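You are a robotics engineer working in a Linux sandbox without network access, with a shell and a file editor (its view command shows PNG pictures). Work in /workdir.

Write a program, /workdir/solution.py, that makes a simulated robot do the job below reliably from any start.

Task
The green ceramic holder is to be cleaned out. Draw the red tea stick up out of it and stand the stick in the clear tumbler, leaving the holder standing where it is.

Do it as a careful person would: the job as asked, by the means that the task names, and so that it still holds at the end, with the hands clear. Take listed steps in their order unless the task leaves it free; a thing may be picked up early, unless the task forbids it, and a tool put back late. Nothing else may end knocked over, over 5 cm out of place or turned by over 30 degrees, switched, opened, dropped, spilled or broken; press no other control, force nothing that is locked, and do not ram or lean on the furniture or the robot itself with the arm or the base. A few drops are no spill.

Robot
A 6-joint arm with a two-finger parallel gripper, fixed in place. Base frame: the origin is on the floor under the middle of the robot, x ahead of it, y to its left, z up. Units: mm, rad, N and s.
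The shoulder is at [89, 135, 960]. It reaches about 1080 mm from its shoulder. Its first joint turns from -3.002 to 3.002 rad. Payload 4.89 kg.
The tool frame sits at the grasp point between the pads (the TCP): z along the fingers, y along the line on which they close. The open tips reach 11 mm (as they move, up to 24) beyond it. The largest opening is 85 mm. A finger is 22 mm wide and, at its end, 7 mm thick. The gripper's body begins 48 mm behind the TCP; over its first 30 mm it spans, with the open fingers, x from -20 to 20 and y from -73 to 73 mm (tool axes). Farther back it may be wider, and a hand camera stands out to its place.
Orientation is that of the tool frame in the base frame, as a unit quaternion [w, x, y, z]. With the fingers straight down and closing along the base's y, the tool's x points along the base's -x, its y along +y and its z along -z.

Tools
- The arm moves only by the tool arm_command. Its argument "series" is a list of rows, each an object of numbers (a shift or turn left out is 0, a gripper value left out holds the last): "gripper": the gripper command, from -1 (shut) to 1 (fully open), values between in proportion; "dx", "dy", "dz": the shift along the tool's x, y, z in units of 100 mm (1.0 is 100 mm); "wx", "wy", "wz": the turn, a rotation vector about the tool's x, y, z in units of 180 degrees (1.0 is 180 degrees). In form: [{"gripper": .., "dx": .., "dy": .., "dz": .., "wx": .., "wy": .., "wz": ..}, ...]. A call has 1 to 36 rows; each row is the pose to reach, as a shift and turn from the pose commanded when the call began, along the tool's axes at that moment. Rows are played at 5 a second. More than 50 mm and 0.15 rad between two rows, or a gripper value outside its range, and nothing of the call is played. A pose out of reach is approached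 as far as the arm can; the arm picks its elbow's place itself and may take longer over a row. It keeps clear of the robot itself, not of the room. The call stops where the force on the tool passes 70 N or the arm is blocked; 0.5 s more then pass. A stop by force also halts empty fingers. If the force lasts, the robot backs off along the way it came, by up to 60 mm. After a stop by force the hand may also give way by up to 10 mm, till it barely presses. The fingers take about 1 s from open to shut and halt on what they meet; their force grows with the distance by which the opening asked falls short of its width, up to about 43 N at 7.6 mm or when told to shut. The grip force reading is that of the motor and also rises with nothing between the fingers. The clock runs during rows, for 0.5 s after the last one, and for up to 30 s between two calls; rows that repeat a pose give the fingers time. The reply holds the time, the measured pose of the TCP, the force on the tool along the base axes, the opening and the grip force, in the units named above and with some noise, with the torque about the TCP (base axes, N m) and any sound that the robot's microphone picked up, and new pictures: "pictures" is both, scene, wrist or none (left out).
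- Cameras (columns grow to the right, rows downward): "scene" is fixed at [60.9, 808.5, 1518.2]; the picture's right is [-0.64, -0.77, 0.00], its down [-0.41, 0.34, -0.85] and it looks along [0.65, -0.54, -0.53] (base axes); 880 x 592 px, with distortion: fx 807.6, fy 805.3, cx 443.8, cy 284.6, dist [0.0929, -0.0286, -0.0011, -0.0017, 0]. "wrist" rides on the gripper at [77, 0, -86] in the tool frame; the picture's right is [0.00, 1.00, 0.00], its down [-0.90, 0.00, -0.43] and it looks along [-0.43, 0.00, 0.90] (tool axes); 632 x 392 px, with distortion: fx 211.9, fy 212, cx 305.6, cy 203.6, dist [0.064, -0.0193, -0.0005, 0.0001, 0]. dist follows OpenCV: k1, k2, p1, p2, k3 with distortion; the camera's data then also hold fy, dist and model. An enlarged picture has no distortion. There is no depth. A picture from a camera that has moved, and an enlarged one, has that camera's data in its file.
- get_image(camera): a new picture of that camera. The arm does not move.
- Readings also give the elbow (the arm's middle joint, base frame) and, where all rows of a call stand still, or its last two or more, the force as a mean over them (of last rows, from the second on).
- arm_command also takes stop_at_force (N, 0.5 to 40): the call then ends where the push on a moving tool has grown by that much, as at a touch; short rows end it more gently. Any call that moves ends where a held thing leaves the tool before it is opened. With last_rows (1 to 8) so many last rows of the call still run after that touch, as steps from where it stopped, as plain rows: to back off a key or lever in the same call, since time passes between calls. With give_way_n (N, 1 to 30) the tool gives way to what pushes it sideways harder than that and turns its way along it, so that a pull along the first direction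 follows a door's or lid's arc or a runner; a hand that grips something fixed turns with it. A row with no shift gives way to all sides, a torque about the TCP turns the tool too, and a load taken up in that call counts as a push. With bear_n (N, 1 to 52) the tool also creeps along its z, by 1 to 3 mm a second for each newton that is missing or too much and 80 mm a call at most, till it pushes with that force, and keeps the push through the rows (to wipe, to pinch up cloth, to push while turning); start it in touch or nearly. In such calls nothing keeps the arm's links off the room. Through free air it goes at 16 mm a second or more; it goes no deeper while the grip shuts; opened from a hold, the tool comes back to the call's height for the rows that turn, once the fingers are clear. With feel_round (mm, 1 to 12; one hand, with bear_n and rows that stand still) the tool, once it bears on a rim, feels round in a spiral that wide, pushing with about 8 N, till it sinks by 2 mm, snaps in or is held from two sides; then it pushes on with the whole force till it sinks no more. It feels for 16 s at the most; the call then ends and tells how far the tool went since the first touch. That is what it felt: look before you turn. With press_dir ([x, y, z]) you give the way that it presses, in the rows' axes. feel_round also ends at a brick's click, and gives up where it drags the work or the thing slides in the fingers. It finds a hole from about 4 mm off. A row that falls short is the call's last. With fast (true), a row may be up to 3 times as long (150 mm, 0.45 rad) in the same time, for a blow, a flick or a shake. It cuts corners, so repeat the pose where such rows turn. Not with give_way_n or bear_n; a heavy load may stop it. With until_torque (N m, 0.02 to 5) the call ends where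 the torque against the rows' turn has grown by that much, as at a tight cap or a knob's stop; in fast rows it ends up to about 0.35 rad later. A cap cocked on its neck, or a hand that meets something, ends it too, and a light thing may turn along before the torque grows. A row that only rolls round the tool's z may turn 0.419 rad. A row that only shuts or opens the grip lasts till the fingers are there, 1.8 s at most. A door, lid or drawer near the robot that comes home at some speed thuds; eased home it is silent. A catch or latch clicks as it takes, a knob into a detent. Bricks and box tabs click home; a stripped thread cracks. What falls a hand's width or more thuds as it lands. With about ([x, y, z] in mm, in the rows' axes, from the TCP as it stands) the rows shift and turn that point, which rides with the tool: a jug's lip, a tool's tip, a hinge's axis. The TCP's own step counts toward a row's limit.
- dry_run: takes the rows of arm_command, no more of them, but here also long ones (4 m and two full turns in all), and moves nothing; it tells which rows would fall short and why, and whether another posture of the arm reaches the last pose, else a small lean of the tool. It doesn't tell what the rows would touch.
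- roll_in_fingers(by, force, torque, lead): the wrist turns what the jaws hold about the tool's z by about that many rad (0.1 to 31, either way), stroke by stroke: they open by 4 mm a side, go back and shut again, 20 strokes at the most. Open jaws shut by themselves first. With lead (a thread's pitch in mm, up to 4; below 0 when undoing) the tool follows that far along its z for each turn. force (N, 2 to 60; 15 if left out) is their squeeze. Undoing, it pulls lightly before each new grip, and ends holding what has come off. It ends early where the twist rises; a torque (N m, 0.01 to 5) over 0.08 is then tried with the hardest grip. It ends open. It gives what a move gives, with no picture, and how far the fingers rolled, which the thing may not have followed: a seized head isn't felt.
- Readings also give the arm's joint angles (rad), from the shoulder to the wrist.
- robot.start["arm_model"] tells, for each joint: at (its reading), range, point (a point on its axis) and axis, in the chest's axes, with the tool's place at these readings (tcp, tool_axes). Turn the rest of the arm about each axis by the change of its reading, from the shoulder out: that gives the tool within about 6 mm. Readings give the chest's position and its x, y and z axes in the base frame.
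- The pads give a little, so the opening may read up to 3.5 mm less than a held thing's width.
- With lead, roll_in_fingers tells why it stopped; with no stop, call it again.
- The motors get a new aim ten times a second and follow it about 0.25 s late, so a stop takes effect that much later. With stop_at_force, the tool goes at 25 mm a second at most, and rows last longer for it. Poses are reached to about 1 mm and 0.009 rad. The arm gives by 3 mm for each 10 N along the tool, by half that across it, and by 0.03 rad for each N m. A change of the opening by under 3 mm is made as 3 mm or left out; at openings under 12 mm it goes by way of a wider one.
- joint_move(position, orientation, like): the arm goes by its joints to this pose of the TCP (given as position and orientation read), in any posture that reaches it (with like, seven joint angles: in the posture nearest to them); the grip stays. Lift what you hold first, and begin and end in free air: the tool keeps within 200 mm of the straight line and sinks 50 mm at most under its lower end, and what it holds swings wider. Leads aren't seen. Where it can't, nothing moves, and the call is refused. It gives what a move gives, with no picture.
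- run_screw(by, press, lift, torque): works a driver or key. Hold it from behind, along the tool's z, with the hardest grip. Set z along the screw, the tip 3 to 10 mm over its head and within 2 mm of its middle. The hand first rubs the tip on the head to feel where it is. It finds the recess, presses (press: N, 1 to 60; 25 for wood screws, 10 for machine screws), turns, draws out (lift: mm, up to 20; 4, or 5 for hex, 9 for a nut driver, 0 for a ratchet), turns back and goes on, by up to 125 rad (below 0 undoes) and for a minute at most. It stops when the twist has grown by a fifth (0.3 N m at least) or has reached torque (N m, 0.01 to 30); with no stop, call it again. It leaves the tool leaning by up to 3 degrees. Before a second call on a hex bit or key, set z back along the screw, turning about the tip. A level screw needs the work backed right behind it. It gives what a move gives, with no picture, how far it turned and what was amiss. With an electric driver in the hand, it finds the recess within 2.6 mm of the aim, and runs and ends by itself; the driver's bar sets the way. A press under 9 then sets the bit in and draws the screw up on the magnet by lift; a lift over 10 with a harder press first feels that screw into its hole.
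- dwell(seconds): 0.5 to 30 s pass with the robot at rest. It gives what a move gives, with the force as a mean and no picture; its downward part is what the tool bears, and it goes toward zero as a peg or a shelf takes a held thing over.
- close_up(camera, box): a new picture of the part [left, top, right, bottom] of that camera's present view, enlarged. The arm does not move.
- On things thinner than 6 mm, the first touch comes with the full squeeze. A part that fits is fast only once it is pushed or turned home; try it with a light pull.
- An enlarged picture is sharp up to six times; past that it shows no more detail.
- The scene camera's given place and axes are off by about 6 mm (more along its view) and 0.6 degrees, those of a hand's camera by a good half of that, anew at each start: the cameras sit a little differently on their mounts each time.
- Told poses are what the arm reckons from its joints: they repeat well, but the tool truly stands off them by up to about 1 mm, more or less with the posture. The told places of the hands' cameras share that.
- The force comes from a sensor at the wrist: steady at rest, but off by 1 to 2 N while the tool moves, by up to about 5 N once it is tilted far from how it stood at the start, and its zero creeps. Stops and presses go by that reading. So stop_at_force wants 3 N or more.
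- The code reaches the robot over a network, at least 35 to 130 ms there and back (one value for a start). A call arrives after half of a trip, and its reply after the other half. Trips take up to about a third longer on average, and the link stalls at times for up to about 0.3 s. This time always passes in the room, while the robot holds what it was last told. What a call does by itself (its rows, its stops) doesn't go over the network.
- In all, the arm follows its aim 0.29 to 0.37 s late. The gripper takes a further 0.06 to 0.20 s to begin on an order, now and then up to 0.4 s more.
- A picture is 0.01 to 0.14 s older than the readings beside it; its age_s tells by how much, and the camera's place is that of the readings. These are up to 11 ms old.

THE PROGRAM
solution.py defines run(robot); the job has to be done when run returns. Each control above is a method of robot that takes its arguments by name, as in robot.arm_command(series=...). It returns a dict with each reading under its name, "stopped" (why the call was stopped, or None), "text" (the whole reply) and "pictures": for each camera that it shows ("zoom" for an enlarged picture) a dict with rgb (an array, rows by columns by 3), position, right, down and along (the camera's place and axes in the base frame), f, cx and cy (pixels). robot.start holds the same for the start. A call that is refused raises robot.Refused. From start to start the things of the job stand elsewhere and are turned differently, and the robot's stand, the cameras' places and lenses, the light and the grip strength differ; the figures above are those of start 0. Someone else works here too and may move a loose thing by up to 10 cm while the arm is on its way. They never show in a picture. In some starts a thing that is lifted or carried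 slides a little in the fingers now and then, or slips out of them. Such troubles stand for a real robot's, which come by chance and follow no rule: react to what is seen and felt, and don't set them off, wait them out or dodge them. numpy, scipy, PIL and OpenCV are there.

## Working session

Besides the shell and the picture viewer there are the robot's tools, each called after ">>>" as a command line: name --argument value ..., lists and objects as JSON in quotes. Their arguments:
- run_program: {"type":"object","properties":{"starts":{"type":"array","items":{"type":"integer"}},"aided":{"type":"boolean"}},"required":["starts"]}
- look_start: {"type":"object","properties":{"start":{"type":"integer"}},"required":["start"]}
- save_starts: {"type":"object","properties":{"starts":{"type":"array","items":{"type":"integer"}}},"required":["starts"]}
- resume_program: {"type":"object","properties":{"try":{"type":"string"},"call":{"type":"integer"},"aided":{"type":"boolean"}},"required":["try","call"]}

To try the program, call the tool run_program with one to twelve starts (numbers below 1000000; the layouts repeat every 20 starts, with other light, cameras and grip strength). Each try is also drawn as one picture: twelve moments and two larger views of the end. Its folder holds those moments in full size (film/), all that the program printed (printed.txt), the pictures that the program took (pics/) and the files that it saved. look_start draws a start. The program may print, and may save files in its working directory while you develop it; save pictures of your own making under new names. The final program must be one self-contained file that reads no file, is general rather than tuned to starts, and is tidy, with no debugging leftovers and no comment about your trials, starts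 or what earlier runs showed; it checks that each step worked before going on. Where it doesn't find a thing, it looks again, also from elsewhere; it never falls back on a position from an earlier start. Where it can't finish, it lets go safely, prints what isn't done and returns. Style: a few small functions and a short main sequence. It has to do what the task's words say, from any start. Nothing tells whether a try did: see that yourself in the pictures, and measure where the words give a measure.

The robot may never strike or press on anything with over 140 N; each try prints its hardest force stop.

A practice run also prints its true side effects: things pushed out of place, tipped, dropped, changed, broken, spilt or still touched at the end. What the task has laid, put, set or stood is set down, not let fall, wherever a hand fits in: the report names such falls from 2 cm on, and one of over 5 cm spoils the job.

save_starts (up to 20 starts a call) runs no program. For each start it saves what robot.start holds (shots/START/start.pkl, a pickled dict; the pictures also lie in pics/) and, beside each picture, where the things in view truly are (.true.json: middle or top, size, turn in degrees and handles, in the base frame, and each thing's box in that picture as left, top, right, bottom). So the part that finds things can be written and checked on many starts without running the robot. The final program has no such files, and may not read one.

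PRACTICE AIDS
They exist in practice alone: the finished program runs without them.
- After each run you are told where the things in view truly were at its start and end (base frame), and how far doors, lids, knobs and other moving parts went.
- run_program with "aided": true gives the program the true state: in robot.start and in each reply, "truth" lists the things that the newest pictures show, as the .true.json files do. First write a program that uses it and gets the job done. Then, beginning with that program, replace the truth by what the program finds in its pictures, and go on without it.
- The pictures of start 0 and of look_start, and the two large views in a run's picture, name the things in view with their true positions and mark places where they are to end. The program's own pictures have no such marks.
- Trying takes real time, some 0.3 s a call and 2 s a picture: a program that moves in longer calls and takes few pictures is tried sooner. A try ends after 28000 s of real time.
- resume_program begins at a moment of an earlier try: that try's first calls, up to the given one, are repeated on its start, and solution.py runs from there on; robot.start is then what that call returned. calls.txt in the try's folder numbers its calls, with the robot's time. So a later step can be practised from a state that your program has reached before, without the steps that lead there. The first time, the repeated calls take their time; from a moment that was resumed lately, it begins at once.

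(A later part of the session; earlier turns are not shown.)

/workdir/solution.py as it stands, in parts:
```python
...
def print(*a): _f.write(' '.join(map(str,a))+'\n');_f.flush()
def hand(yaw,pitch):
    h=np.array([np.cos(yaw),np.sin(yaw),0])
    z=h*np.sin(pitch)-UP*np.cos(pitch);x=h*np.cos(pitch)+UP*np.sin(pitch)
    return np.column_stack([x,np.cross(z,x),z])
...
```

```bash
cd /workdir; cat > dev/vision.py <<'E'
"""Draw the red tea stick out of the green holder and stand it in the clear tumbler."""
from collections import namedtuple
from itertools import product

import cv2
import numpy as np
from scipy.optimize import least_squares
from scipy.spatial.transform import Rotation

UP = np.array([0.0, 0.0, 1.0])
DESK = 880.0
STICK_LENGTH, STICK_RADIUS, RED_LENGTH = 125.0, 6.0, 55.0
HOLDER_RADIUS, HOLDER_RIM, HOLDER_FLOOR = 33.0, DESK + 70, DESK + 4
TUMBLER_RADIUS, TUMBLER_RIM, TUMBLER_FLOOR = 34.5, DESK + 88, DESK + 12

Stick = namedtuple("Stick", "middle axis")  # middle of the red part; unit vector towards the foot


def unit(v):
    return v / np.linalg.norm(v, axis=-1, keepdims=True)


def at_height(point, z):
    return np.array([point[0], point[1], z])


def apart(a, b):
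    """Distance seen from above."""
    return np.hypot(a[0] - b[0], a[1] - b[1])


def circle(count):
    angles = np.arange(count) * 2 * np.pi / count
    return np.column_stack([np.cos(angles), np.sin(angles)])


def across(v):
    """Two unit vectors square to v and to each other."""
    return np.linalg.svd(v[None])[2][1:]


# ---------------------------------------------------------------- seeing

def lens(pic):
    axes = np.array([pic["right"], pic["down"], pic["along"]])
    matrix = np.array([[pic["f"], 0, pic["cx"]], [0, pic.get("fy", pic["f"]), pic["cy"]], [0, 0, 1]])
    return axes, matrix, np.array(pic.get("dist", np.zeros(5)), float)


def project(pic, points):
    """Pixels of base-frame points; -1 for points far outside the view."""
    axes, matrix, (k1, k2, p1, p2, _) = lens(pic)
    x, y, z = np.moveaxis((points - pic["position"]) @ axes.T, -1, 0)
    x, y = x / np.maximum(z, 1), y / np.maximum(z, 1)
    r2 = x * x + y * y
    gain = 1 + k1 * r2 + k2 * r2 * r2
    bent = np.stack([x * gain + 2 * p1 * x * y + p2 * (r2 + 2 * x * x),
                     y * gain + 2 * p2 * x * y + p1 * (r2 + 2 * y * y)], -1)
    return np.where((r2 < 3.5)[..., None], bent * matrix.diagonal()[:2] + matrix[:2, 2], -1)


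def rays(pic, pixels):
    axes, matrix, dist = lens(pic)
    flat = cv2.undistortPoints(np.array(pixels, float).reshape(-1, 1, 2), matrix, dist)[:, 0]
    return unit(np.column_stack([flat, np.ones(len(flat))]) @ axes)


def on_level(pic, ray, z):
    return pic["position"] + ray * (z - pic["position"][2]) / min(ray[2], -1e-3)


def sample(pic, image, points):
    """Values of an image at a 2-D array of base-frame points; NaN outside the view."""
    pixels = project(pic, points).astype(np.float32)
    return cv2.remap(image, pixels, None, cv2.INTER_LINEAR, borderValue=(np.nan,) * 4)


def log_colours(pic):
    return np.log(cv2.GaussianBlur(pic["rgb"].astype(np.float32), (0, 0), 0.7) + 6)


def redness(pic):
    """Red above 0 and green below, free of brightness and colour cast; orange counts for little."""
    red, green, blue = np.moveaxis(log_colours(pic), -1, 0)
    warm, yellow = red - green, green - blue
    return warm - np.median(warm) - 0.6 * np.maximum(yellow - np.median(yellow) - 0.1, 0)


def red_patches(pic):
    """The outlines of the largest red patches, each as the rays through its corners."""
    mask = cv2.morphologyEx(np.uint8(redness(pic) > 0.3), cv2.MORPH_OPEN, np.ones((3, 3), np.uint8))
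    outlines = cv2.findContours(mask, cv2.RETR_EXTERNAL, cv2.CHAIN_APPROX_NONE)[0]
    outlines = sorted(outlines, key=cv2.contourArea, reverse=True)[:8]
    return [rays(pic, cv2.convexHull(o)) for o in outlines if cv2.contourArea(o) > 20]


def line_of_sight(patch):
    """The ray through the middle of a patch."""
    mean = unit(patch.mean(0))
    side = across(mean)
    flat = patch @ side.T
    return unit(mean + (flat.min(0) + flat.max(0)) / 2 @ side)


def outline_error(pic, patch, stick):
    """How far (mm) a patch stands out beyond the stick's red part, in 16 directions."""
    hoop = STICK_RADIUS * circle(16) @ across(stick.axis)
    points = stick.middle + np.vstack([hoop + end * RED_LENGTH / 2 * stick.axis for end in (-1, 1)])
    ways = circle(16) @ across(line_of_sight(patch))
    model = unit(points - pic["position"])
    distance = np.linalg.norm(stick.middle - pic["position"])
    return distance * ((patch @ ways.T).max(0) - (model @ ways.T).max(0))


def fit_stick(views, middle):
    """The stick that fits (picture, patch) pairs best, and the mean misfit in mm."""
    def errors(v):
        stick = Stick(v[:3], unit(v[3:]))
        found = [outline_error(pic, patch, stick) for pic, patch in views]
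        return np.append(found, np.linalg.norm(v[3:]) - 1)
    guesses = [-UP] + [at_height(way, -0.2) for way in circle(3)]
    fits = [least_squares(errors, np.r_[middle, axis], loss="soft_l1", f_scale=0.5, max_nfev=30)
            for axis in guesses]
    best = min(fits, key=lambda fit: fit.cost)
    return Stick(best.x[:3], unit(best.x[3:])), np.abs(best.fun).mean()


def find_rim(pic, centre, span):
    """The best match within span of centre for the tumbler's thin dark rim: (score up to 1, place)."""
    pad, gap = 41, 4.0
    steps = np.arange(-span - pad, span + pad + 1, dtype=np.float32)
    grid = np.stack(np.broadcast_arrays(centre[0] + steps[:, None], centre[1] + steps, TUMBLER_RIM), -1)
    top_view = sample(pic, log_colours(pic)[..., 0].copy(), grid)
    darkest = cv2.erode(top_view, cv2.getStructuringElement(cv2.MORPH_CROSS, (3, 3)))

    def shifted(image, offset):
        i, j = pad + np.round(offset).astype(int)
        return image[i:i + 2 * span + 1, j:j + 2 * span + 1]

    score = 0
    for way in circle(48):
        beside = np.minimum(*[shifted(darkest, (TUMBLER_RADIUS + g) * way) for g in (-gap, gap)])
        depth = beside - shifted(darkest, TUMBLER_RADIUS * way)
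        score = score + np.nan_to_num(np.clip(depth / 0.15, -0.3, 1)) / 48
    i, j = np.unravel_index(cv2.GaussianBlur(score, (0, 0), 1).argmax(), score.shape)
    return score[i, j], grid[i + pad, j + pad].astype(float)
E
cat > dev/t1.py <<'E'
import pickle,json,glob,numpy as np,cv2,sys,time
sys.path.insert(0,'dev')
from vision import *
import vision
np.set_printoptions(precision=1,suppress=True,linewidth=170)
for d in sorted(glob.glob('runs/004_start*')):
    L=pickle.load(open(d+'/log.pkl','rb'))
    if not L: continue
    get=lambda tag:[r for t,r in L if t==tag][0]
    tr=lambda r,n:np.array([t for t in r['truth'] if t['name']==n][0]['centre'])
    c=tr(get('pre'),'tea stick')+UP*35
    out=[]
    for tags in ((('far','wrist'),('pre','wrist')),(('pre_zoom','zoom'),)):
        views=[]
        for tag,cam in tags:
            pic=get(tag)['pictures'][cam]
            views.append((pic,max(red_patches(pic),key=lambda p:line_of_sight(p)@unit(c-pic['position']))))
        t0=time.time();s,e=fit_stick(views,c+5)
        out+=[s.middle-c,'%.1f'%np.degrees(np.arccos(abs(s.axis[2]))),'%.2f'%e,'|']
    T=tr(get('short'),'tumbler')
    for tag in('short','over','in','touch','away'):
        sc,p=find_rim(get(tag)['pictures']['wrist'],T,120 if tag=='short' else 20);out+=['%.2f'%sc,(p-T)[:2]]
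    print(d[9:],*out)
print(time.time()-t0)
for i in range(20):
    s=pickle.load(open(f'shots/{i}/start.pkl','rb'));pic=s['pictures']['scene']
    t={x['name']:np.array(x['centre']) for x in json.load(open(f'shots/{i}/pics/000_scene.true.json'))['things']}
    t0=time.time();sc,p=find_rim(pic,np.array([600,300]),700);t0=time.time()-t0
    p2=dict(pic);b=project(pic,at_height(t['tumbler'],968)).astype(int);p2['rgb']=pic['rgb'].copy();p2['rgb'][max(0,b[1]-40):b[1]+40,b[0]-50:b[0]+50]=80
    es=[]
    for pa in red_patches(pic):
        m=on_level(pic,line_of_sight(pa),981);es.append((round(np.abs(outline_error(pic,pa,Stick(m,-UP))).mean(),1).item(),round(apart(m,t['tea stick']))))
    print(i,'%.2f'%sc,(p-t['tumbler'])[:2],'%.2f'%find_rim(p2,np.array([600,300]),700)[0],'%.1fs'%t0,sorted(es)[:3])
E
python3 dev/t1.py
```

```text
start1 [-2.4  0.7 -0.4] 0.5 0.19 | [-2.8 -1.5  2.4] 0.5 0.06 | 0.49 [-3.  2.] 0.12 [-2.  0.] 0.13 [-17. -20.] 0.42 [-2.  1.] 0.65 [-3.  1.]
start11 [ 4.2  5.2 -0.7] 2.7 0.41 | [3.5 4.  1.1] 0.7 0.07 | 0.66 [4. 5.] 0.10 [-19.   0.] 0.25 [3. 4.] 0.58 [4. 4.] 0.78 [3. 5.]
start13 [2.  4.5 2.3] 1.9 0.28 | [2.  3.5 2.9] 0.2 0.04 | 0.39 [4. 6.] 0.17 [16. -2.] 0.04 [-12. -12.] 0.15 [4. 5.] 0.44 [3. 5.]
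start16 [-2.9 -1.1  7.2] 5.7 0.74 | [-4.1 -2.9  8. ] 0.4 0.16 | 0.67 [-2.  1.] 0.09 [16. 20.] 0.25 [-3. -1.] 0.56 [-2.  0.] 0.70 [-2.  0.]
start2 [ 3.9  6.7 -1.3] 2.1 0.34 | [ 2.4  5.8 -1.2] 1.7 0.07 | 0.32 [4. 4.] 0.09 [20. -9.] 0.10 [-11. -20.] 0.35 [3. 5.] 0.71 [3. 5.]
start3 [ 0.1  2.1 -1.7] 2.8 0.39 | [-0.3  1.  -1.3] 0.3 0.05 | 0.80 [-2.  0.] 0.03 [0. 0.] 0.26 [-1.  1.] 0.59 [-1.  1.] 0.80 [-1.  0.]
start4 [-2.4  0.4  2. ] 2.4 0.24 | [-1.9  1.1 -1. ] 0.5 0.06 | 0.80 [-2.  2.] 0.06 [-3.  4.] 0.32 [-2.  3.] 0.61 [-2.  3.] 0.85 [-2.  2.]
start5 [-3.1 -6.7 20.9] 12.8 1.52 | [ 2.8  0.8 -3. ] 0.9 0.11 | 0.81 [3. 0.] 0.02 [ 20. -11.] 0.16 [3. 1.] 0.45 [2. 0.] 0.77 [2. 0.]
start6 [-2.2 -3.2  3.9] 2.2 0.33 | [-1.8 -3.4  3.2] 0.1 0.07 | 0.74 [-2.  0.] 0.06 [-20.  11.] 0.36 [-2. -1.] 0.62 [-2. -1.] 0.78 [-2. -1.]
start7 [0.3 2.2 1.1] 1.4 0.28 | [-0.3  0.4  4.5] 0.5 0.05 | 0.72 [1. 2.] 0.13 [1. 0.] 0.27 [1. 1.] 0.58 [1. 2.] 0.77 [0. 1.]
start8 [4.6 0.5 0.1] 2.7 0.34 | [ 4.9  0.3 -0.6] 0.4 0.06 | 0.70 [5. 0.] 0.11 [3. 0.] 0.21 [5. 0.] 0.56 [5. 0.] 0.82 [4. 0.]
0.10921287536621094
0 1.00 [-9.  5.] 0.22 0.8s [(0.6, 12), (8.0, 192)]
1 1.00 [ 4. -3.] 0.33 0.6s [(0.7, 6)]
2 0.95 [-5. -1.] 0.16 0.7s [(0.7, 13), (4.5, 773)]
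3 1.00 [-9. -6.] 0.20 0.5s [(0.6, 13), (5.5, 354)]
4 0.89 [-13.   3.] 0.36 0.6s [(0.4, 29)]
5 0.97 [-1. -1.] 0.21 0.5s [(0.7, 4)]
6 0.99 [  8. -11.] 0.27 0.7s [(0.5, 11)]
7 0.97 [13.  2.] 0.22 0.6s [(0.4, 12)]
8 1.00 [ 1. -3.] 0.31 0.7s [(0.8, 3)]
9 0.95 [ 4. -9.] 0.29 0.5s [(0.9, 13), (3.8, 429), (14.4, 891)]
10 1.00 [0. 0.] 0.32 0.7s [(1.1, 1)]
11 0.99 [3. 5.] 0.19 0.7s [(0.7, 5), (3.7, 314)]
12 1.00 [3. 1.] 0.37 0.6s [(0.8, 3)]
13 0.63 [-1.  1.] 0.28 0.7s [(0.6, 3)]
14 1.00 [10. -5.] 0.38 0.6s [(0.4, 14)]
15 0.59 [11. -9.] 0.18 0.5s [(0.4, 16)]
16 0.99 [ 2. -2.] 0.29 0.6s [(0.6, 5), (3.7, 305), (9.5, 403)]
17 0.89 [-13.  -4.] 0.27 0.7s [(0.8, 16)]
18 0.85 [-5.  1.] 0.15 0.7s [(0.7, 7), (7.5, 435), (12.3, 2464)]
19 0.86 [ 3. -4.] 0.41 0.6s [(0.6, 6), (7.0, 319)]
```

```bash
cd /workdir; cat > dev/t2.py <<'E'
import pickle,json,glob,numpy as np,cv2,sys,time
sys.path.insert(0,'dev')
from vision import *
np.set_printoptions(precision=1,suppress=True,linewidth=170)
def tv(pic,c,txt):
    st=np.arange(-60,60,0.6);g=np.stack(np.broadcast_arrays(c[0]+st[:,None],c[1]+st,968.),-1)
    im=np.nan_to_num(sample(pic,pic['rgb'].astype(np.float32),g));im=(255*(im/255)**0.6).astype(np.uint8)[:200,:200].copy()
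    cv2.putText(im,txt,(2,12),0,0.4,(255,255,0));return im
rows=[[],[],[],[]]
for i in (1,2,13,16,3,11,7):
    L=pickle.load(open(f'runs/004_start{i}/log.pkl','rb'))
    get=lambda tag:[r for t,r in L if t==tag][0]
    T=np.array([t for t in get('short')['truth'] if t['name']=='tumbler'][0]['centre'])
    for k,(tag,cam) in enumerate((('short','wrist'),('short_zoom','zoom'),('touch','wrist'))):
        pic=get(tag)['pictures'][cam];sc,p=find_rim(pic,T,30);rows[k].append(tv(pic,p,f'{i} {sc:.2f}'))
for i in (19,14,12,4,1,13,15):
    s=pickle.load(open(f'shots/{i}/start.pkl','rb'));pic=s['pictures']['scene']
    t={x['name']:np.array(x['centre']) for x in json.load(open(f'shots/{i}/pics/000_scene.true.json'))['things']}
    p2=dict(pic);b=project(pic,at_height(t['tumbler'],968)).astype(int);p2['rgb']=pic['rgb'].copy()
    if i not in(13,15): p2['rgb'][max(0,b[1]-40):b[1]+40,b[0]-50:b[0]+50]=80
    sc,p=find_rim(p2,np.array([600,300]),700);rows[3].append(tv(pic,p,f'{i} {sc:.2f}'))
cv2.imwrite('/tmp/m.png',np.vstack([np.hstack(r) for r in rows])[...,::-1])
E
python3 dev/t2.py
```

```text
(no output)
```

View /tmp/m.png

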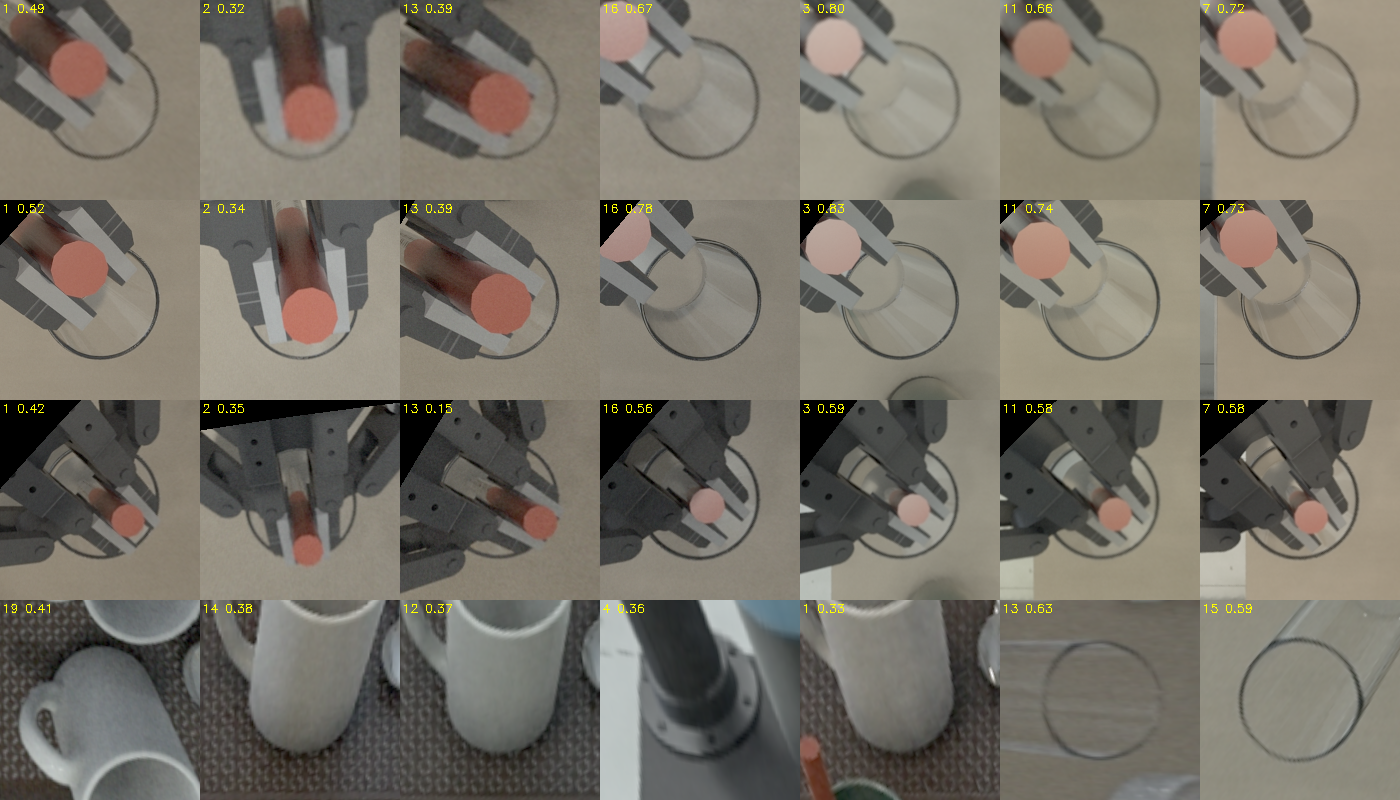

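```bash
cd /workdir; cat > dev/core.py <<'E'
"""Draw the red tea stick out of the green holder and stand it in the clear tumbler.

The hand comes in aslant, with its camera on top: that way it reaches farther and sees past
its fingers. Lengths are in mm; a pose is (place of the TCP, matrix of the tool's axes).
"""
from collections import namedtuple
from itertools import product
from types import SimpleNamespace

import cv2
import numpy as np
from scipy.optimize import least_squares
from scipy.spatial.transform import Rotation

UP = np.array([0.0, 0.0, 1.0])
DESK = 880.0
TRAVEL_HEIGHT = DESK + 220
STICK_LENGTH, STICK_RADIUS, RED_LENGTH = 125.0, 6.0, 55.0
TO_FOOT = STICK_LENGTH - RED_LENGTH / 2
CAMERA = np.array([77.0, 0.0, -86.0])
ATTEMPTS = 7

# A stick's place is the middle of its red part, and its axis points from there to its foot.
Stick = namedtuple("Stick", "place axis")
# A vessel's place is the middle of its rim.
Vessel = namedtuple("Vessel", "place radius floor")
HOLDER = Vessel((DESK + 70) * UP, 31.5, DESK + 4)
TUMBLER = Vessel((DESK + 88) * UP, 34.5, DESK + 12)

# Spheres (x, y, z, radius) in the tool frame round the finger tips and round the rest of the hand.
TIPS = np.array([[x, y, z, 7] for x, y, z in product((-6, 6), (-20, -11, 11, 20), (17, 0))], float)
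HAND = np.array([[0, -42, -45, 26], [0, 42, -45, 26], [0, 0, -100, 48], [0, 0, -170, 48],
                 [0, 0, -242, 55], [-40, 0, -100, 34], [77, 0, -92, 30]], float)


class Setback(Exception):
    """A step did not work."""


# ---------------------------------------------------------------- geometry

def unit(v):
    return v / np.linalg.norm(v, axis=-1, keepdims=True)


def at_height(point, z):
    return np.array([point[0], point[1], z])


def apart(a, b):
    """Distance as seen from above."""
    return np.linalg.norm((a - b)[..., :2], axis=-1)


def circle(count):
    angles = np.arange(count) * 2 * np.pi / count
    return np.column_stack([np.cos(angles), np.sin(angles)])


def across(v):
    """Two unit vectors square to v and to each other."""
    return np.linalg.svd(v[None])[2][1:]


def turn_between(axes, other):
    return Rotation.from_matrix(axes.T @ other).as_rotvec()


def hand_axes(heading, pitch, axis=-UP):
    """Tool axes with the fingers pitched (degrees) from axis towards heading, camera behind axis."""
    side = unit(heading - (heading @ axis) * axis)
    cos, sin = np.cos(np.radians(pitch)), np.sin(np.radians(pitch))
    x, z = cos * side - sin * axis, cos * axis + sin * side
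    return np.column_stack([x, np.cross(z, x), z])


def foot(stick):
    return stick.place + TO_FOOT * stick.axis


def stands_in(stick, vessel):
    low = foot(stick)
    return (stick.axis[2] < -0.6 and abs(low[2] - vessel.floor) < 25
            and apart(low, vessel.place) < vessel.radius)


# ---------------------------------------------------------------- pictures

def lens(pic):
    axes = np.array([pic["right"], pic["down"], pic["along"]])
    matrix = np.array([[pic["f"], 0, pic["cx"]], [0, pic.get("fy", pic["f"]), pic["cy"]], [0, 0, 1]])
    return axes, matrix, np.array(pic.get("dist", np.zeros(5)), float)


def project(pic, points):
    """Pixels of base-frame points; -1 for points far outside the view."""
    axes, matrix, (k1, k2, p1, p2, _) = lens(pic)
    x, y, z = np.moveaxis((points - pic["position"]) @ axes.T, -1, 0)
    x, y = x / np.maximum(z, 1), y / np.maximum(z, 1)
    r2 = x * x + y * y
    gain = 1 + k1 * r2 + k2 * r2 * r2
    bent = np.stack([x * gain + 2 * p1 * x * y + p2 * (r2 + 2 * x * x),
                     y * gain + 2 * p2 * x * y + p1 * (r2 + 2 * y * y)], -1)
    return np.where((r2 < 3.5)[..., None], bent * matrix.diagonal()[:2] + matrix[:2, 2], -1)


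def rays(pic, pixels):
    axes, matrix, dist = lens(pic)
    flat = cv2.undistortPoints(np.array(pixels, float).reshape(-1, 1, 2), matrix, dist)[:, 0]
    return unit(np.column_stack([flat, np.ones(len(flat))]) @ axes)


def on_level(pic, ray, z):
    return pic["position"] + ray * (z - pic["position"][2]) / min(ray[2], -0.2)


def sample(pic, image, points):
    """Values of an image at a 2-D array of base-frame points; NaN outside the view."""
    pixels = project(pic, points).astype(np.float32)
    return cv2.remap(np.ascontiguousarray(image), pixels, None, cv2.INTER_LINEAR, borderValue=(np.nan,) * 4)


def log_colours(pic, blur=0.7):
    return np.log(cv2.GaussianBlur(pic["rgb"].astype(np.float32), (0, 0), blur) + 6)


def redness(pic):
    """Above 0 for red, below for green, whatever the light and colour cast; orange counts little."""
    red, green, blue = np.moveaxis(log_colours(pic, 1.0), -1, 0)
    warm, yellow = red - green, green - blue
    return warm - np.median(warm) - 0.6 * np.maximum(yellow - np.median(yellow) - 0.1, 0)


def red_patches(pic, bridge=1):
    """The red patches, largest first, each as the rays through the corners of its outline."""
    mask = cv2.morphologyEx(np.uint8(redness(pic) > 0.26), cv2.MORPH_OPEN, np.ones((3, 3), np.uint8))
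    mask = cv2.morphologyEx(mask, cv2.MORPH_CLOSE, np.ones((bridge, bridge), np.uint8))
    outlines = cv2.findContours(mask, cv2.RETR_EXTERNAL, cv2.CHAIN_APPROX_NONE)[0]
    outlines = sorted(outlines, key=cv2.contourArea, reverse=True)
    return [rays(pic, cv2.convexHull(o)) for o in outlines if cv2.contourArea(o) > 20]


def sight_line(patch):
    """The ray through the middle of a patch."""
    mean = unit(patch.mean(0))
    flat = patch @ across(mean).T
    return unit(mean + (flat.min(0) + flat.max(0)) / 2 @ across(mean))


def fit_stick(pic, patch):
    """The stick whose red part has this outline, and the mean misfit in mm."""
    ways = circle(24) @ across(sight_line(patch))
    extent = (patch @ ways.T).max(0)

    def errors(v):
        place, axis = v[:3] - pic["position"], unit(v[3:])
        hoop = STICK_RADIUS * circle(24) @ across(axis)
        model = unit(place + np.vstack([hoop + end * RED_LENGTH / 2 * axis for end in (-1, 1)]))
        misfit = np.linalg.norm(place) * (extent - (model @ ways.T).max(0))
        return np.append(misfit, np.linalg.norm(v[3:]) - 1)

    start = on_level(pic, sight_line(patch), DESK + 60)
    guesses = [-UP] + [unit(at_height(way, -0.5)) for way in circle(5)]
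    best = min((least_squares(errors, np.r_[start, axis], loss="soft_l1", f_scale=0.3, max_nfev=40,
                              x_scale=[50, 50, 50, 1, 1, 1]) for axis in guesses), key=lambda fit: fit.cost)
    return Stick(best.x[:3], unit(best.x[3:])), np.abs(best.fun).mean()


def point_to_foot(pic, stick):
    """Turn the axis to the foot: the lower end or, if the stick lies, the one with the steel part."""
    def steel(axis):
        side = unit(np.cross(axis, stick.place - pic["position"]))
        run = stick.place + np.linspace(RED_LENGTH / 2 + 4, TO_FOOT - 4, 40)[:, None] * axis
        strip = sample(pic, log_colours(pic), run + np.array([-12, -4, 0, 4, 12])[:, None, None] * side)
        contrast = np.abs(strip[1:4, None] - strip[[0, 4]]).sum(-1).min(1).max(0)
        return np.median(np.nan_to_num(contrast))

    if abs(stick.axis[2]) > np.cos(np.radians(4.5)):
        return stick._replace(axis=-UP)
    rate = steel if abs(stick.axis[2]) < 0.4 else lambda axis: -axis[2]
    return stick._replace(axis=max((stick.axis, -stick.axis), key=rate))


def match_ring(pic, image, vessel, span, rate):
    """The best (score, vessel) within span of the vessel's place; rate(inside, on, outside) <= 1."""
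    pad = int(vessel.radius) + 8
    steps = np.arange(-span - pad, span + pad + 1)
    grid = vessel.place + np.stack(np.broadcast_arrays(steps[:, None], steps, 0), -1)
    top_view = cv2.erode(sample(pic, image, grid), cv2.getStructuringElement(cv2.MORPH_CROSS, (3, 3)))
    score = 0
    for way in circle(48):
        corners = pad + np.round((vessel.radius + np.array([[-4], [0], [4.5]])) * way).astype(int)
        rings = [top_view[i:i + 2 * span + 1, j:j + 2 * span + 1] for i, j in corners]
        score = score + np.nan_to_num(np.clip(rate(*rings), -0.3, 1)) / 48
    i, j = np.unravel_index(cv2.GaussianBlur(score, (0, 0), 1).argmax(), score.shape)
    return score[i, j], vessel._replace(place=grid[i + pad, j + pad])


def match_tumbler(pic, near, span):
    """Its rim is a thin dark line with the same background on both sides."""
    def dark_line(inside, on, outside):
        return (np.minimum(inside, outside) - on - 0.3 * np.abs(inside - outside)) / 0.12
    guess = TUMBLER._replace(place=at_height(near, TUMBLER.place[2]))
    return match_ring(pic, log_colours(pic)[..., 0], guess, span, dark_line)


def match_holder(pic, near, span):
    """Its rim is green, and greener than what lies outside it."""
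    def green_edge(inside, on, outside):
        return np.minimum(-on, outside - on) / 0.15
    guess = HOLDER._replace(place=at_height(near, HOLDER.place[2]))
    return match_ring(pic, redness(pic), guess, span, green_edge)


# ---------------------------------------------------------------- the arm

class Arm:
    """The robot with its latest readings, its kinematics and what it holds (in the tool frame)."""

    def __init__(self, robot):
        self.robot, self.held = robot, None
        self.read(robot.start)
        model, chest = robot.start["arm_model"], np.array(robot.start["chest axes"])
        origin = np.array(robot.start["chest position"])
        self.home, self.limits = np.array(model["at"]), np.array(model["range"]).T
        self.pivots, self.spindles = model["point"] @ chest + origin, model["axis"] @ chest
        self.home_pose = model["tcp"] @ chest + origin, (model["tool_axes"] @ chest).T
        self.base = self.pivots[0]

    def read(self, reply):
        w, x, y, z = reply["orientation"]
        self.place, self.axes = np.array(reply["position"]), Rotation.from_quat([x, y, z, w]).as_matrix()
        self.joints, self.opening = np.array(reply["joint angles"]), reply["opening"]

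    def forward(self, joints):
        """The tool's pose and each joint's pivot and axis at these angles."""
        turns = Rotation.from_rotvec(self.spindles * (joints - self.home)[:, None]).as_matrix()
        axes, shift, pivots, spindles = np.eye(3), np.zeros(3), [], []
        for pivot, spindle, turn in zip(self.pivots, self.spindles, turns):
            pivots.append(axes @ pivot + shift)
            spindles.append(axes @ spindle)
            axes, shift = axes @ turn, shift + axes @ (pivot - turn @ pivot)
        return axes @ self.home_pose[0] + shift, axes @ self.home_pose[1], np.array(pivots), np.array(spindles)

    def inverse(self, place, axes, joints):
        """Angles near the given ones for a pose, off the limits and not folded up tight; or None."""
        low, high = self.limits + np.outer([1, -1], [0.1, 0.1, 0, 0.03, 0.1, 0.1, 0.04])
        high[3] -= 0.25
        for _ in range(60):
            now, now_axes, pivots, spindles = self.forward(joints)
            error = np.r_[place - now, 300 * now_axes @ turn_between(now_axes, axes)]
            if np.linalg.norm(error) < 0.5:
                return joints
            slope = np.hstack([np.cross(spindles, now - pivots), 300 * spindles])
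            step = np.linalg.solve(slope @ slope.T + 25 * np.eye(7), slope @ error)
            joints = np.clip(joints + step * min(1, 0.4 / np.abs(step).max()), low, high)
        return None

    def command(self, rows, **options):
        """Play rows and tell whether they were stopped; a lost stick is a setback."""
        reply = self.robot.arm_command(series=rows, **options)
        self.read(reply)
        if self.held and (self.opening < STICK_RADIUS or "left" in (reply["stopped"] or "")):
            self.held = None
            raise Setback("the stick slipped out of the fingers")
        return reply["stopped"] is not None

    def follow(self, poses, touch=None):
        """Go through the poses. With touch (N), end at a touch and tell whether there was one."""
        for first in range(0, len(poses), 30):
            steps = [np.r_[(place - self.place) @ self.axes / 100, turn_between(self.axes, axes) / np.pi]
                     for place, axes in poses[first:first + 30]]
            rows = [dict(zip(("dx", "dy", "dz", "wx", "wy", "wz"), step.tolist())) for step in steps]
            if self.command(rows, **({"stop_at_force": touch} if touch else {})):
                if touch:
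                    return True
                raise Setback("the arm was stopped on its way")
        if np.linalg.norm(poses[-1][0] - self.place) > 12:
            raise Setback("the arm fell short of its aim")
        return False

    def line(self, place, axes=None, step=25.0, touch=None):
        """Go straight to a pose by rows of this length."""
        turn = np.zeros(3) if axes is None else turn_between(self.axes, axes)
        count = 1 + int(max(np.linalg.norm(place - self.place) / step, np.linalg.norm(turn) / 0.08))
        return self.follow([(self.place + part * (place - self.place),
                             self.axes @ Rotation.from_rotvec(part * turn).as_matrix())
                            for part in np.arange(1, count + 1) / count], touch)

    def rise(self):
        if self.place[2] < TRAVEL_HEIGHT - 10:
            self.line(at_height(self.place, TRAVEL_HEIGHT))

    def travel(self, joints):
        """Rise, then go by the joints to a pose at travel height or above, without sagging."""
        self.rise()

        def path(count):
            poses = [self.forward(q)[:2] for q in np.linspace(self.joints, joints, count + 1)]
            lowest = np.linspace(poses[0][0][2], poses[-1][0][2], count + 1)
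            return [(at_height(place, max(place[2], z)), axes) for (place, axes), z in zip(poses, lowest)]

        coarse = path(10)
        stride = max(max(np.linalg.norm(b[0] - a[0]) / 38, np.linalg.norm(turn_between(a[1], b[1])) / 0.09)
                     for a, b in zip(coarse, coarse[1:]))
        self.follow(path(1 + int(10 * stride))[1:])

    def grip(self, opening, stages=1):
        widths = np.linspace(self.opening, opening, stages + 1)[1:]
        self.command([{"gripper": float(np.clip(width / 42.5 - 1, -1, 1))} for width in widths])

    def picture(self, camera):
        return self.robot.get_image(camera=camera)["pictures"][camera]

    def enlarge(self, camera, pic, points):
        """An enlarged picture of the part of this view that holds the points."""
        pixels, size = project(pic, points), np.array(pic["rgb"].shape[1::-1])
        half = np.clip(0.65 * np.ptp(pixels, axis=0) + 6, size / 12, size / 2)
        middle = np.clip((pixels.min(0) + pixels.max(0)) / 2, half, size - half)
        box = np.r_[middle - half, middle + half].astype(int).tolist()
        return self.robot.close_up(camera=camera, box=box)["pictures"]["zoom"]


# ---------------------------------------------------------------- choosing poses

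def headings(arm, place):
    """Level directions to come from: outward first, more from the side close to the robot."""
    x, y, _ = place - arm.base
    best = np.interp(np.hypot(x, y), [450, 650], [45, 12])
    angles = np.arctan2(y, x) + np.radians(best + np.array([0, 15, 30, -35, -55, 55, -80, 80]))
    return [np.array([np.cos(angle), np.sin(angle), 0]) for angle in angles]


def clearance(arm, joints, vessels):
    """The least gap of hand and wrist to the vessels' walls and, but for the tips, to the desk."""
    place, axes, pivots, spindles = arm.forward(joints)
    spheres = np.vstack([TIPS, HAND])
    centres = np.vstack([place + spheres[:, :3] @ axes.T, pivots[4:6], pivots[5] + 30 * spindles[5]])
    radii = np.r_[spheres[:, 3], 62, 52, 55]
    gaps = [(centres[:, 2] - DESK - radii)[len(TIPS):].min()]
    for vessel in filter(None, vessels):
        above = np.maximum(centres[:, 2] - vessel.place[2], 0)
        gaps.append((np.hypot(apart(centres, vessel.place) - vessel.radius, above) - radii).min())
    return min(gaps)


def choose(arm, options, vessels=()):
    """The first of the options (axes, places) that is in reach and clear, with its first joint angles."""
    for axes, places in options:
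        x, y, _ = places[0] - arm.base
        for roll in (2.6, -2.6, 0.0):
            chain = [np.array([np.arctan2(y, x) - 0.3, 0.5, 0, 1.5, 2.4, 1.4, roll])]
            for place in places:
                joints = arm.inverse(place, axes, chain[-1])
                if joints is None or clearance(arm, joints, vessels) < 3:
                    break
                chain.append(joints)
            else:
                if np.abs(np.diff(chain[1:], axis=0)).max(initial=0) < 1.2:
                    return axes, places, chain[1]
    raise Setback("no pose of the hand is in reach and clear of the other things")


def view_options(arm, target, height):
    """Poses from which the hand's camera sees the target just ahead of the fingers."""
    for heading, pitch in product(headings(arm, target), (45, 58, 32)):
        axes = hand_axes(heading, pitch)
        offset, ray = axes @ CAMERA, axes @ unit(np.array([-0.28, 0, 1]))
        eye = target + ray * (height + offset[2] - target[2]) / ray[2]
        yield axes, [eye - offset]


def grip_options(arm, stick, tumbler):
    """Grips on the red part (above, waiting, gripping), just flat enough to reach the tumbler."""
    pitch = np.interp(apart(tumbler.place, arm.base), [870, 960, 1060], [35, 50, 62])
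    if stick.axis[2] > -0.4:
        choices = product((24, 14, 34), (62, 70, 78), [-UP])
    else:
        choices = product((24, 17, 11), (pitch, pitch + 10, pitch - 10), headings(arm, stick.place))
    for depth, angle, heading in choices:
        axes = hand_axes(heading, angle, stick.axis)
        grip = stick.place + (depth - RED_LENGTH / 2) * stick.axis
        if stick.axis[2] > -0.4:
            grip = grip + 20 * UP
        wait = grip - 85 * hand_axes(heading, 65, stick.axis)[:, 2]
        yield axes, [at_height(wait, TRAVEL_HEIGHT), wait, (wait + grip) / 2, grip]


def stand_options(arm, vessel):
    """Poses (above, standing) that put the held stick in a vessel: upright, else leaning a little."""
    upright = np.degrees(np.arctan2(-arm.held.axis[0], arm.held.axis[2]))
    for lean, heading in product((0, 5, -5, 10, -10, 16, -16), headings(arm, vessel.place)):
        axes = hand_axes(heading, min(upright, 66) + lean)
        low = axes @ foot(arm.held)
        stand = at_height(vessel.place - low + 38 * axes @ arm.held.axis, vessel.floor - low[2])
        yield axes, [at_height(stand, max(TRAVEL_HEIGHT, vessel.place[2] + 28 - low[2])), stand]


# ---------------------------------------------------------------- finding things

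def spot_stick(arm, camera):
    pic = arm.picture(camera)
    for patch in red_patches(pic)[:6]:
        if np.ptp(patch, axis=0).max() * np.linalg.norm(on_level(pic, patch[0], DESK + 130) - pic["position"]) > 90:
            continue
        zoom = arm.enlarge(camera, pic, pic["position"] + 100 * patch)
        for outline in red_patches(zoom, bridge=15)[:1]:
            stick, misfit = fit_stick(zoom, outline)
            if misfit < 0.5 and -40 < stick.place[2] - DESK < 150:
                return point_to_foot(pic, stick)
    return None


def spot_tumbler(arm, camera):
    pic = arm.picture(camera)
    middle = on_level(pic, pic["along"], TUMBLER.place[2])
    _, tumbler = match_tumbler(pic, middle, int(min(np.linalg.norm(middle - pic["position"]), 750)))
    zoom = arm.enlarge(camera, pic, tumbler.place + 45 * circle(8) @ across(UP))
    score, tumbler = match_tumbler(zoom, tumbler.place, 10)
    return tumbler if score > 0.55 else None


def spot_holder(arm, camera, near):
    score, holder = match_holder(arm.picture(camera), near, 60)
    return holder if score > 0.4 else None


def look_at(arm, target, height=TRAVEL_HEIGHT):
    arm.travel(choose(arm, view_options(arm, target, height))[2])


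def search(arm, spot, last, name):
    """Find a thing with the hand's camera: where it was last, where any camera shows it, all round."""
    views = [(arm.base + at_height(reach * way, DESK - arm.base[2]), TRAVEL_HEIGHT + 100)
             for way, reach in product(circle(12)[[1, 2, 0, 3, 11]], (600, 850))]
    last = last or spot(arm, "scene")
    if last:
        nearer = last.place - 110 * headings(arm, last.place)[0]
        views = [(last.place, TRAVEL_HEIGHT), (nearer, TRAVEL_HEIGHT + 50)] + views
    for target, height in views:
        for _ in range(3):
            look_at(arm, target, height)
            found = spot(arm, "wrist")
            if found and apart(found.place, target) < 60:
                return found
            found = found or spot(arm, "scene")
            if not found:
                break
            target, height = found.place, TRAVEL_HEIGHT
    raise Setback(f"the {name} is nowhere to be seen")


def take_stock(arm, things):
    """Bring the places of stick, holder and tumbler up to date."""
    arm.rise()
    arm.grip(40)
    things.tumbler = things.tumbler or spot_tumbler(arm, "scene")
    things.stick = search(arm, spot_stick, things.stick, "stick")
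    things.holder = spot_holder(arm, "wrist", things.stick.place) or things.holder
    things.tumbler = spot_tumbler(arm, "wrist") or things.tumbler or search(arm, spot_tumbler, None, "tumbler")


# ---------------------------------------------------------------- the steps

def draw_out(arm, things):
    """Grip the stick by its red part and draw it up clear of the holder."""
    options = grip_options(arm, things.stick, things.tumbler)
    axes, (_, wait, _, grip), joints = choose(arm, options, (things.holder, things.tumbler))
    arm.travel(joints)
    arm.line(wait, axes)
    stick = spot_stick(arm, "wrist")
    if not stick or np.linalg.norm(stick.place - things.stick.place) > 15 or stick.axis @ things.stick.axis < 0.98:
        raise Setback("the stick is not where it was")
    grip = grip + stick.place - things.stick.place
    if stick.axis[2] > -0.4:
        arm.line(grip + 14 * UP, axes, step=5, touch=6)
        arm.line(arm.place - 28 * UP, step=1.5, touch=4)
        arm.line(arm.place + 3 * UP)
    elif arm.line(grip, axes, step=5, touch=6):
        arm.line(wait)
        raise Setback("the hand met something on its way to the stick")
    arm.grip(0)
    if abs(arm.opening - 2 * STICK_RADIUS) > 3.5:
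        arm.grip(40)
        arm.line(wait)
        raise Setback("the fingers missed the stick")
    between_pads = np.array([1, 0, 1])
    arm.held = Stick((stick.place - arm.place) @ arm.axes * between_pads, unit(stick.axis @ arm.axes * between_pads))
    way_out = -stick.axis if stick.axis[2] < -0.4 else UP
    if arm.line(arm.place + 75 * way_out, step=5, touch=8):
        let_go(arm)
        raise Setback("the stick is caught")
    arm.rise()


def lower_into(arm, vessel, others):
    """Lower the held stick into a vessel until its foot touches the floor."""
    axes, (above, stand), joints = choose(arm, stand_options(arm, vessel), (vessel, others))
    arm.travel(joints)
    arm.line(above, axes)
    arm.line(stand + 20 * UP, axes, step=5, touch=6)
    touched = arm.line(stand - 16 * UP, axes, step=1.2, touch=4)
    if not touched or arm.place[2] > stand[2] + 40:
        arm.line(above)
        raise Setback("the stick did not come down on the vessel's floor")


def let_go(arm):
    """Open a little, slowly, and draw the hand back from the stick."""
    away = arm.axes @ hand_axes(UP, 60, arm.held.axis)[:, 2]
    arm.held = None
    arm.grip(30, stages=4)
    arm.line(arm.place - 70 * away, step=12)


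def stand_in_tumbler(arm, things):
    things.tumbler = search(arm, spot_tumbler, things.tumbler, "tumbler")
    lower_into(arm, things.tumbler, things.holder)
    if match_tumbler(arm.picture("wrist"), things.tumbler.place, 14)[0] < 0.15:
        arm.rise()
        raise Setback("the tumbler is not round the stick")
    things.stick = Stick(arm.place + arm.axes @ arm.held.place, arm.axes @ arm.held.axis)
    let_go(arm)


def holder_stayed(arm, holder):
    look_at(arm, holder.place)
    seen = spot_holder(arm, "wrist", holder.place)
    return seen is not None and apart(seen.place, holder.place) < 25


def give_up(arm, things):
    """Stand a stick that is still held back in the holder and clear the hand."""
    if arm.held and things.holder:
        look_at(arm, things.holder.place)
        lower_into(arm, spot_holder(arm, "wrist", things.holder.place) or things.holder, things.tumbler)
        let_go(arm)
    arm.rise()


def move_stick(arm, things):
    """Work until the stick is seen standing in the tumbler, and tell whether it is."""
    for _ in range(ATTEMPTS):
        try:
            if not arm.held:
                take_stock(arm, things)
                if stands_in(things.stick, things.tumbler):
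                    return True
                draw_out(arm, things)
            stand_in_tumbler(arm, things)
        except (Setback, arm.robot.Refused) as setback:
            print(f"Setback: {setback}.")
    return False


def run(robot):
    arm, things = Arm(robot), SimpleNamespace(stick=None, holder=None, tumbler=None)
    done = move_stick(arm, things)
    print("The stick stands in the tumbler." if done else "Not done: the stick was not seen standing in the tumbler.")
    try:
        if not done:
            give_up(arm, things)
        elif not (things.holder and holder_stayed(arm, things.holder)):
            print("Not confirmed: the holder was not seen standing where it was.")
    except (Setback, robot.Refused) as setback:
        print(f"Could not finish off: {setback}.")
E
cat > dev/tail.py <<'E'


# ---- practice only: logging
import pickle as _pk
_log = open('log.txt', 'w')
np.set_printoptions(precision=2, suppress=True, linewidth=200, legacy='1.25')
def _say(*a): _log.write(' '.join(map(str, a)) + '\n'); _log.flush()
_print = print
def print(*a): _print(*a); _say('PRINT', *a)
def _wrap(name, fmt=lambda r: r):
    f = globals()[name]
    def g(*a, **k):
        r = f(*a, **k); _say('  ', name, fmt(r)); return r
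    globals()[name] = g
_wrap('fit_stick', lambda r: (r[0].place, r[0].axis, round(r[1], 2)))
_wrap('point_to_foot', lambda r: r.axis)
_wrap('match_tumbler', lambda r: (round(r[0], 2), r[1].place)); _wrap('match_holder', lambda r: (round(r[0], 2), r[1].place))
_wrap('choose', lambda r: (r[0][:, 2], r[2]))
class _Spy:
    def __init__(s, robot): s.r = robot; s.start = robot.start; s.Refused = robot.Refused; s.pics = []; s.n = 0
    def __getattr__(s, name):
        def call(**k):
            r = getattr(s.r, name)(**k); s.n += 1
            if 'position' in r:
                _say(s.n, name[:3], len(k.get('series', [])), k.get('stop_at_force', ''), *[r.get(x) for x in ('time', 'position', 'contact_force', 'opening')], str(r['stopped'] or '')[:110],
                     *[(t['name'][:5], t['centre'], t['tilt']) for t in r.get('truth', []) if t['name'] == 'tea stick'])
            else: _say(s.n, name, k)
            return r
        return call
_run = run
def run(robot): _run(_Spy(robot))
E
cat dev/core.py dev/tail.py > solution.py; python3 - <<'E'
import sys,pickle,json,glob,time
sys.path.insert(0,'dev')
from core import *
np.set_printoptions(precision=2,suppress=True,linewidth=170,legacy='1.25')
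for i in range(20):
    s=pickle.load(open(f'shots/{i}/start.pkl','rb'));pic=s['pictures']['scene']
    t={x['name']:np.array(x['centre']) for x in json.load(open(f'shots/{i}/pics/000_scene.true.json'))['things']}
    mid=on_level(pic,pic['along'],968);sc,v=match_tumbler(pic,mid,750)
    p2=dict(pic);b=project(pic,at_height(t['tumbler'],968)).astype(int);p2['rgb']=pic['rgb'].copy();p2['rgb'][max(0,b[1]-40):b[1]+40,b[0]-50:b[0]+50]=80
    hs,h=match_holder(pic,t['tea stick'],60)
    a=Arm(SimpleNamespace(start=s));st=Stick(t['tea stick']+35*UP,-UP);T=TUMBLER._replace(place=at_height(t['tumbler'],968));H=HOLDER._replace(place=at_height(t['tea stick holder'],950))
    t0=time.time();q0=choose(a,view_options(a,st.place,TRAVEL_HEIGHT))[2]
    ax,pl,q1=choose(a,grip_options(a,st,T),(H,T));a.held=Stick((st.place-pl[-1])@ax,st.axis@ax)
    q2=choose(a,view_options(a,T.place,TRAVEL_HEIGHT))[2];ax2,pl2,q3=choose(a,stand_options(a,T),(H,T))
    print(i,'T %.2f/%.2f'%(sc,match_tumbler(p2,mid,750)[0]),round(apart(v.place,t['tumbler'])),'H %.2f'%hs,round(apart(h.place,H.place)),'pitch',np.degrees(np.arccos(-np.array([ax[2,2],ax2[2,2]]))).round(),'roll',np.array([q0,q1,q2,q3])[:,6],'elb',np.array([q0,q1,q3])[:,3],'%.1fs'%(time.time()-t0))
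E
```

```text
0 T 1.00/0.25 10 H 0.65 18 pitch [36. 36.] roll [2.62 2.65 2.73 2.79] elb [2.12 1.9  1.08] 0.8s
1 T 1.00/0.18 5 H 0.59 5 pitch [55. 55.] roll [2.71 2.8  2.78 2.89] elb [1.8  1.76 0.74] 0.9s
2 T 0.94/0.08 5 H 0.53 5 pitch [62. 62.] roll [2.24 2.46 2.8  2.93] elb [2.27 2.38 0.32] 0.7s
3 T 1.00/0.18 11 H 0.67 17 pitch [35. 35.] roll [2.69 2.7  2.54 2.7 ] elb [1.9  1.65 1.81] 0.7s
4 T 0.93/0.27 12 H 0.62 31 pitch [35. 35.] roll [1.3  1.66 2.69 2.76] elb [2.18 2.13 1.34] 0.8s
5 T 1.00/0.17 2 H 0.74 4 pitch [35. 35.] roll [2.18 2.33 2.67 2.75] elb [2.27 2.08 1.47] 0.7s
6 T 1.00/0.18 14 H 0.64 18 pitch [35. 35.] roll [2.19 2.34 2.14 2.46] elb [2.27 2.08 1.94] 0.7s
7 T 0.96/0.17 13 H 0.65 16 pitch [35. 35.] roll [2.7  2.71 2.66 2.75] elb [1.86 1.6  1.48] 0.9s
8 T 1.00/0.23 3 H 0.88 2 pitch [40. 40.] roll [2.62 2.66 2.74 2.8 ] elb [2.11 1.94 1.04] 0.7s
9 T 0.97/0.35 10 H 0.69 10 pitch [35. 35.] roll [1.09 1.46 2.73 2.78] elb [2.14 2.12 1.12] 0.7s
10 T 1.00/0.22 0 H 0.83 3 pitch [42. 42.] roll [2.58 2.64 2.75 2.81] elb [2.18 2.04 1.03] 0.9s
11 T 0.97/0.18 6 H 0.82 8 pitch [35. 35.] roll [2.61 2.65 2.67 2.75] elb [2.14 1.91 1.48] 0.7s
12 T 1.00/0.24 3 H 0.57 10 pitch [46. 46.] roll [2.02 2.19 2.76 2.83] elb [2.27 2.23 0.97] 0.6s
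13 T 0.69/0.23 1 H 0.63 11 pitch [58. 58.] roll [2.33 2.51 2.79 2.91] elb [2.26 2.33 0.58] 0.8s
14 T 1.00/0.29 12 H 0.71 17 pitch [35. 35.] roll [2.7  2.71 2.69 2.76] elb [1.87 1.61 1.34] 1.0s
15 T 0.81/0.21 14 H 0.77 16 pitch [35. 35.] roll [2.71 2.72 2.63 2.73] elb [1.79 1.52 1.61] 0.8s
16 T 0.92/0.21 2 H 0.87 3 pitch [35. 35.] roll [2.64 2.67 2.71 2.77] elb [2.05 1.81 1.25] 0.9s
17 T 0.97/0.12 14 H 0.62 16 pitch [46. 46.] roll [2.71 2.75 2.76 2.83] elb [1.8  1.67 0.97] 0.8s
18 T 0.89/0.13 4 H 0.68 12 pitch [35. 35.] roll [2.73 2.73 2.2  2.49] elb [1.72 1.44 1.93] 0.8s
19 T 0.93/0.25 5 H 0.72 4 pitch [35. 35.] roll [1.81 2.06 2.67 2.75] elb [2.25 2.12 1.46] 0.7s
```

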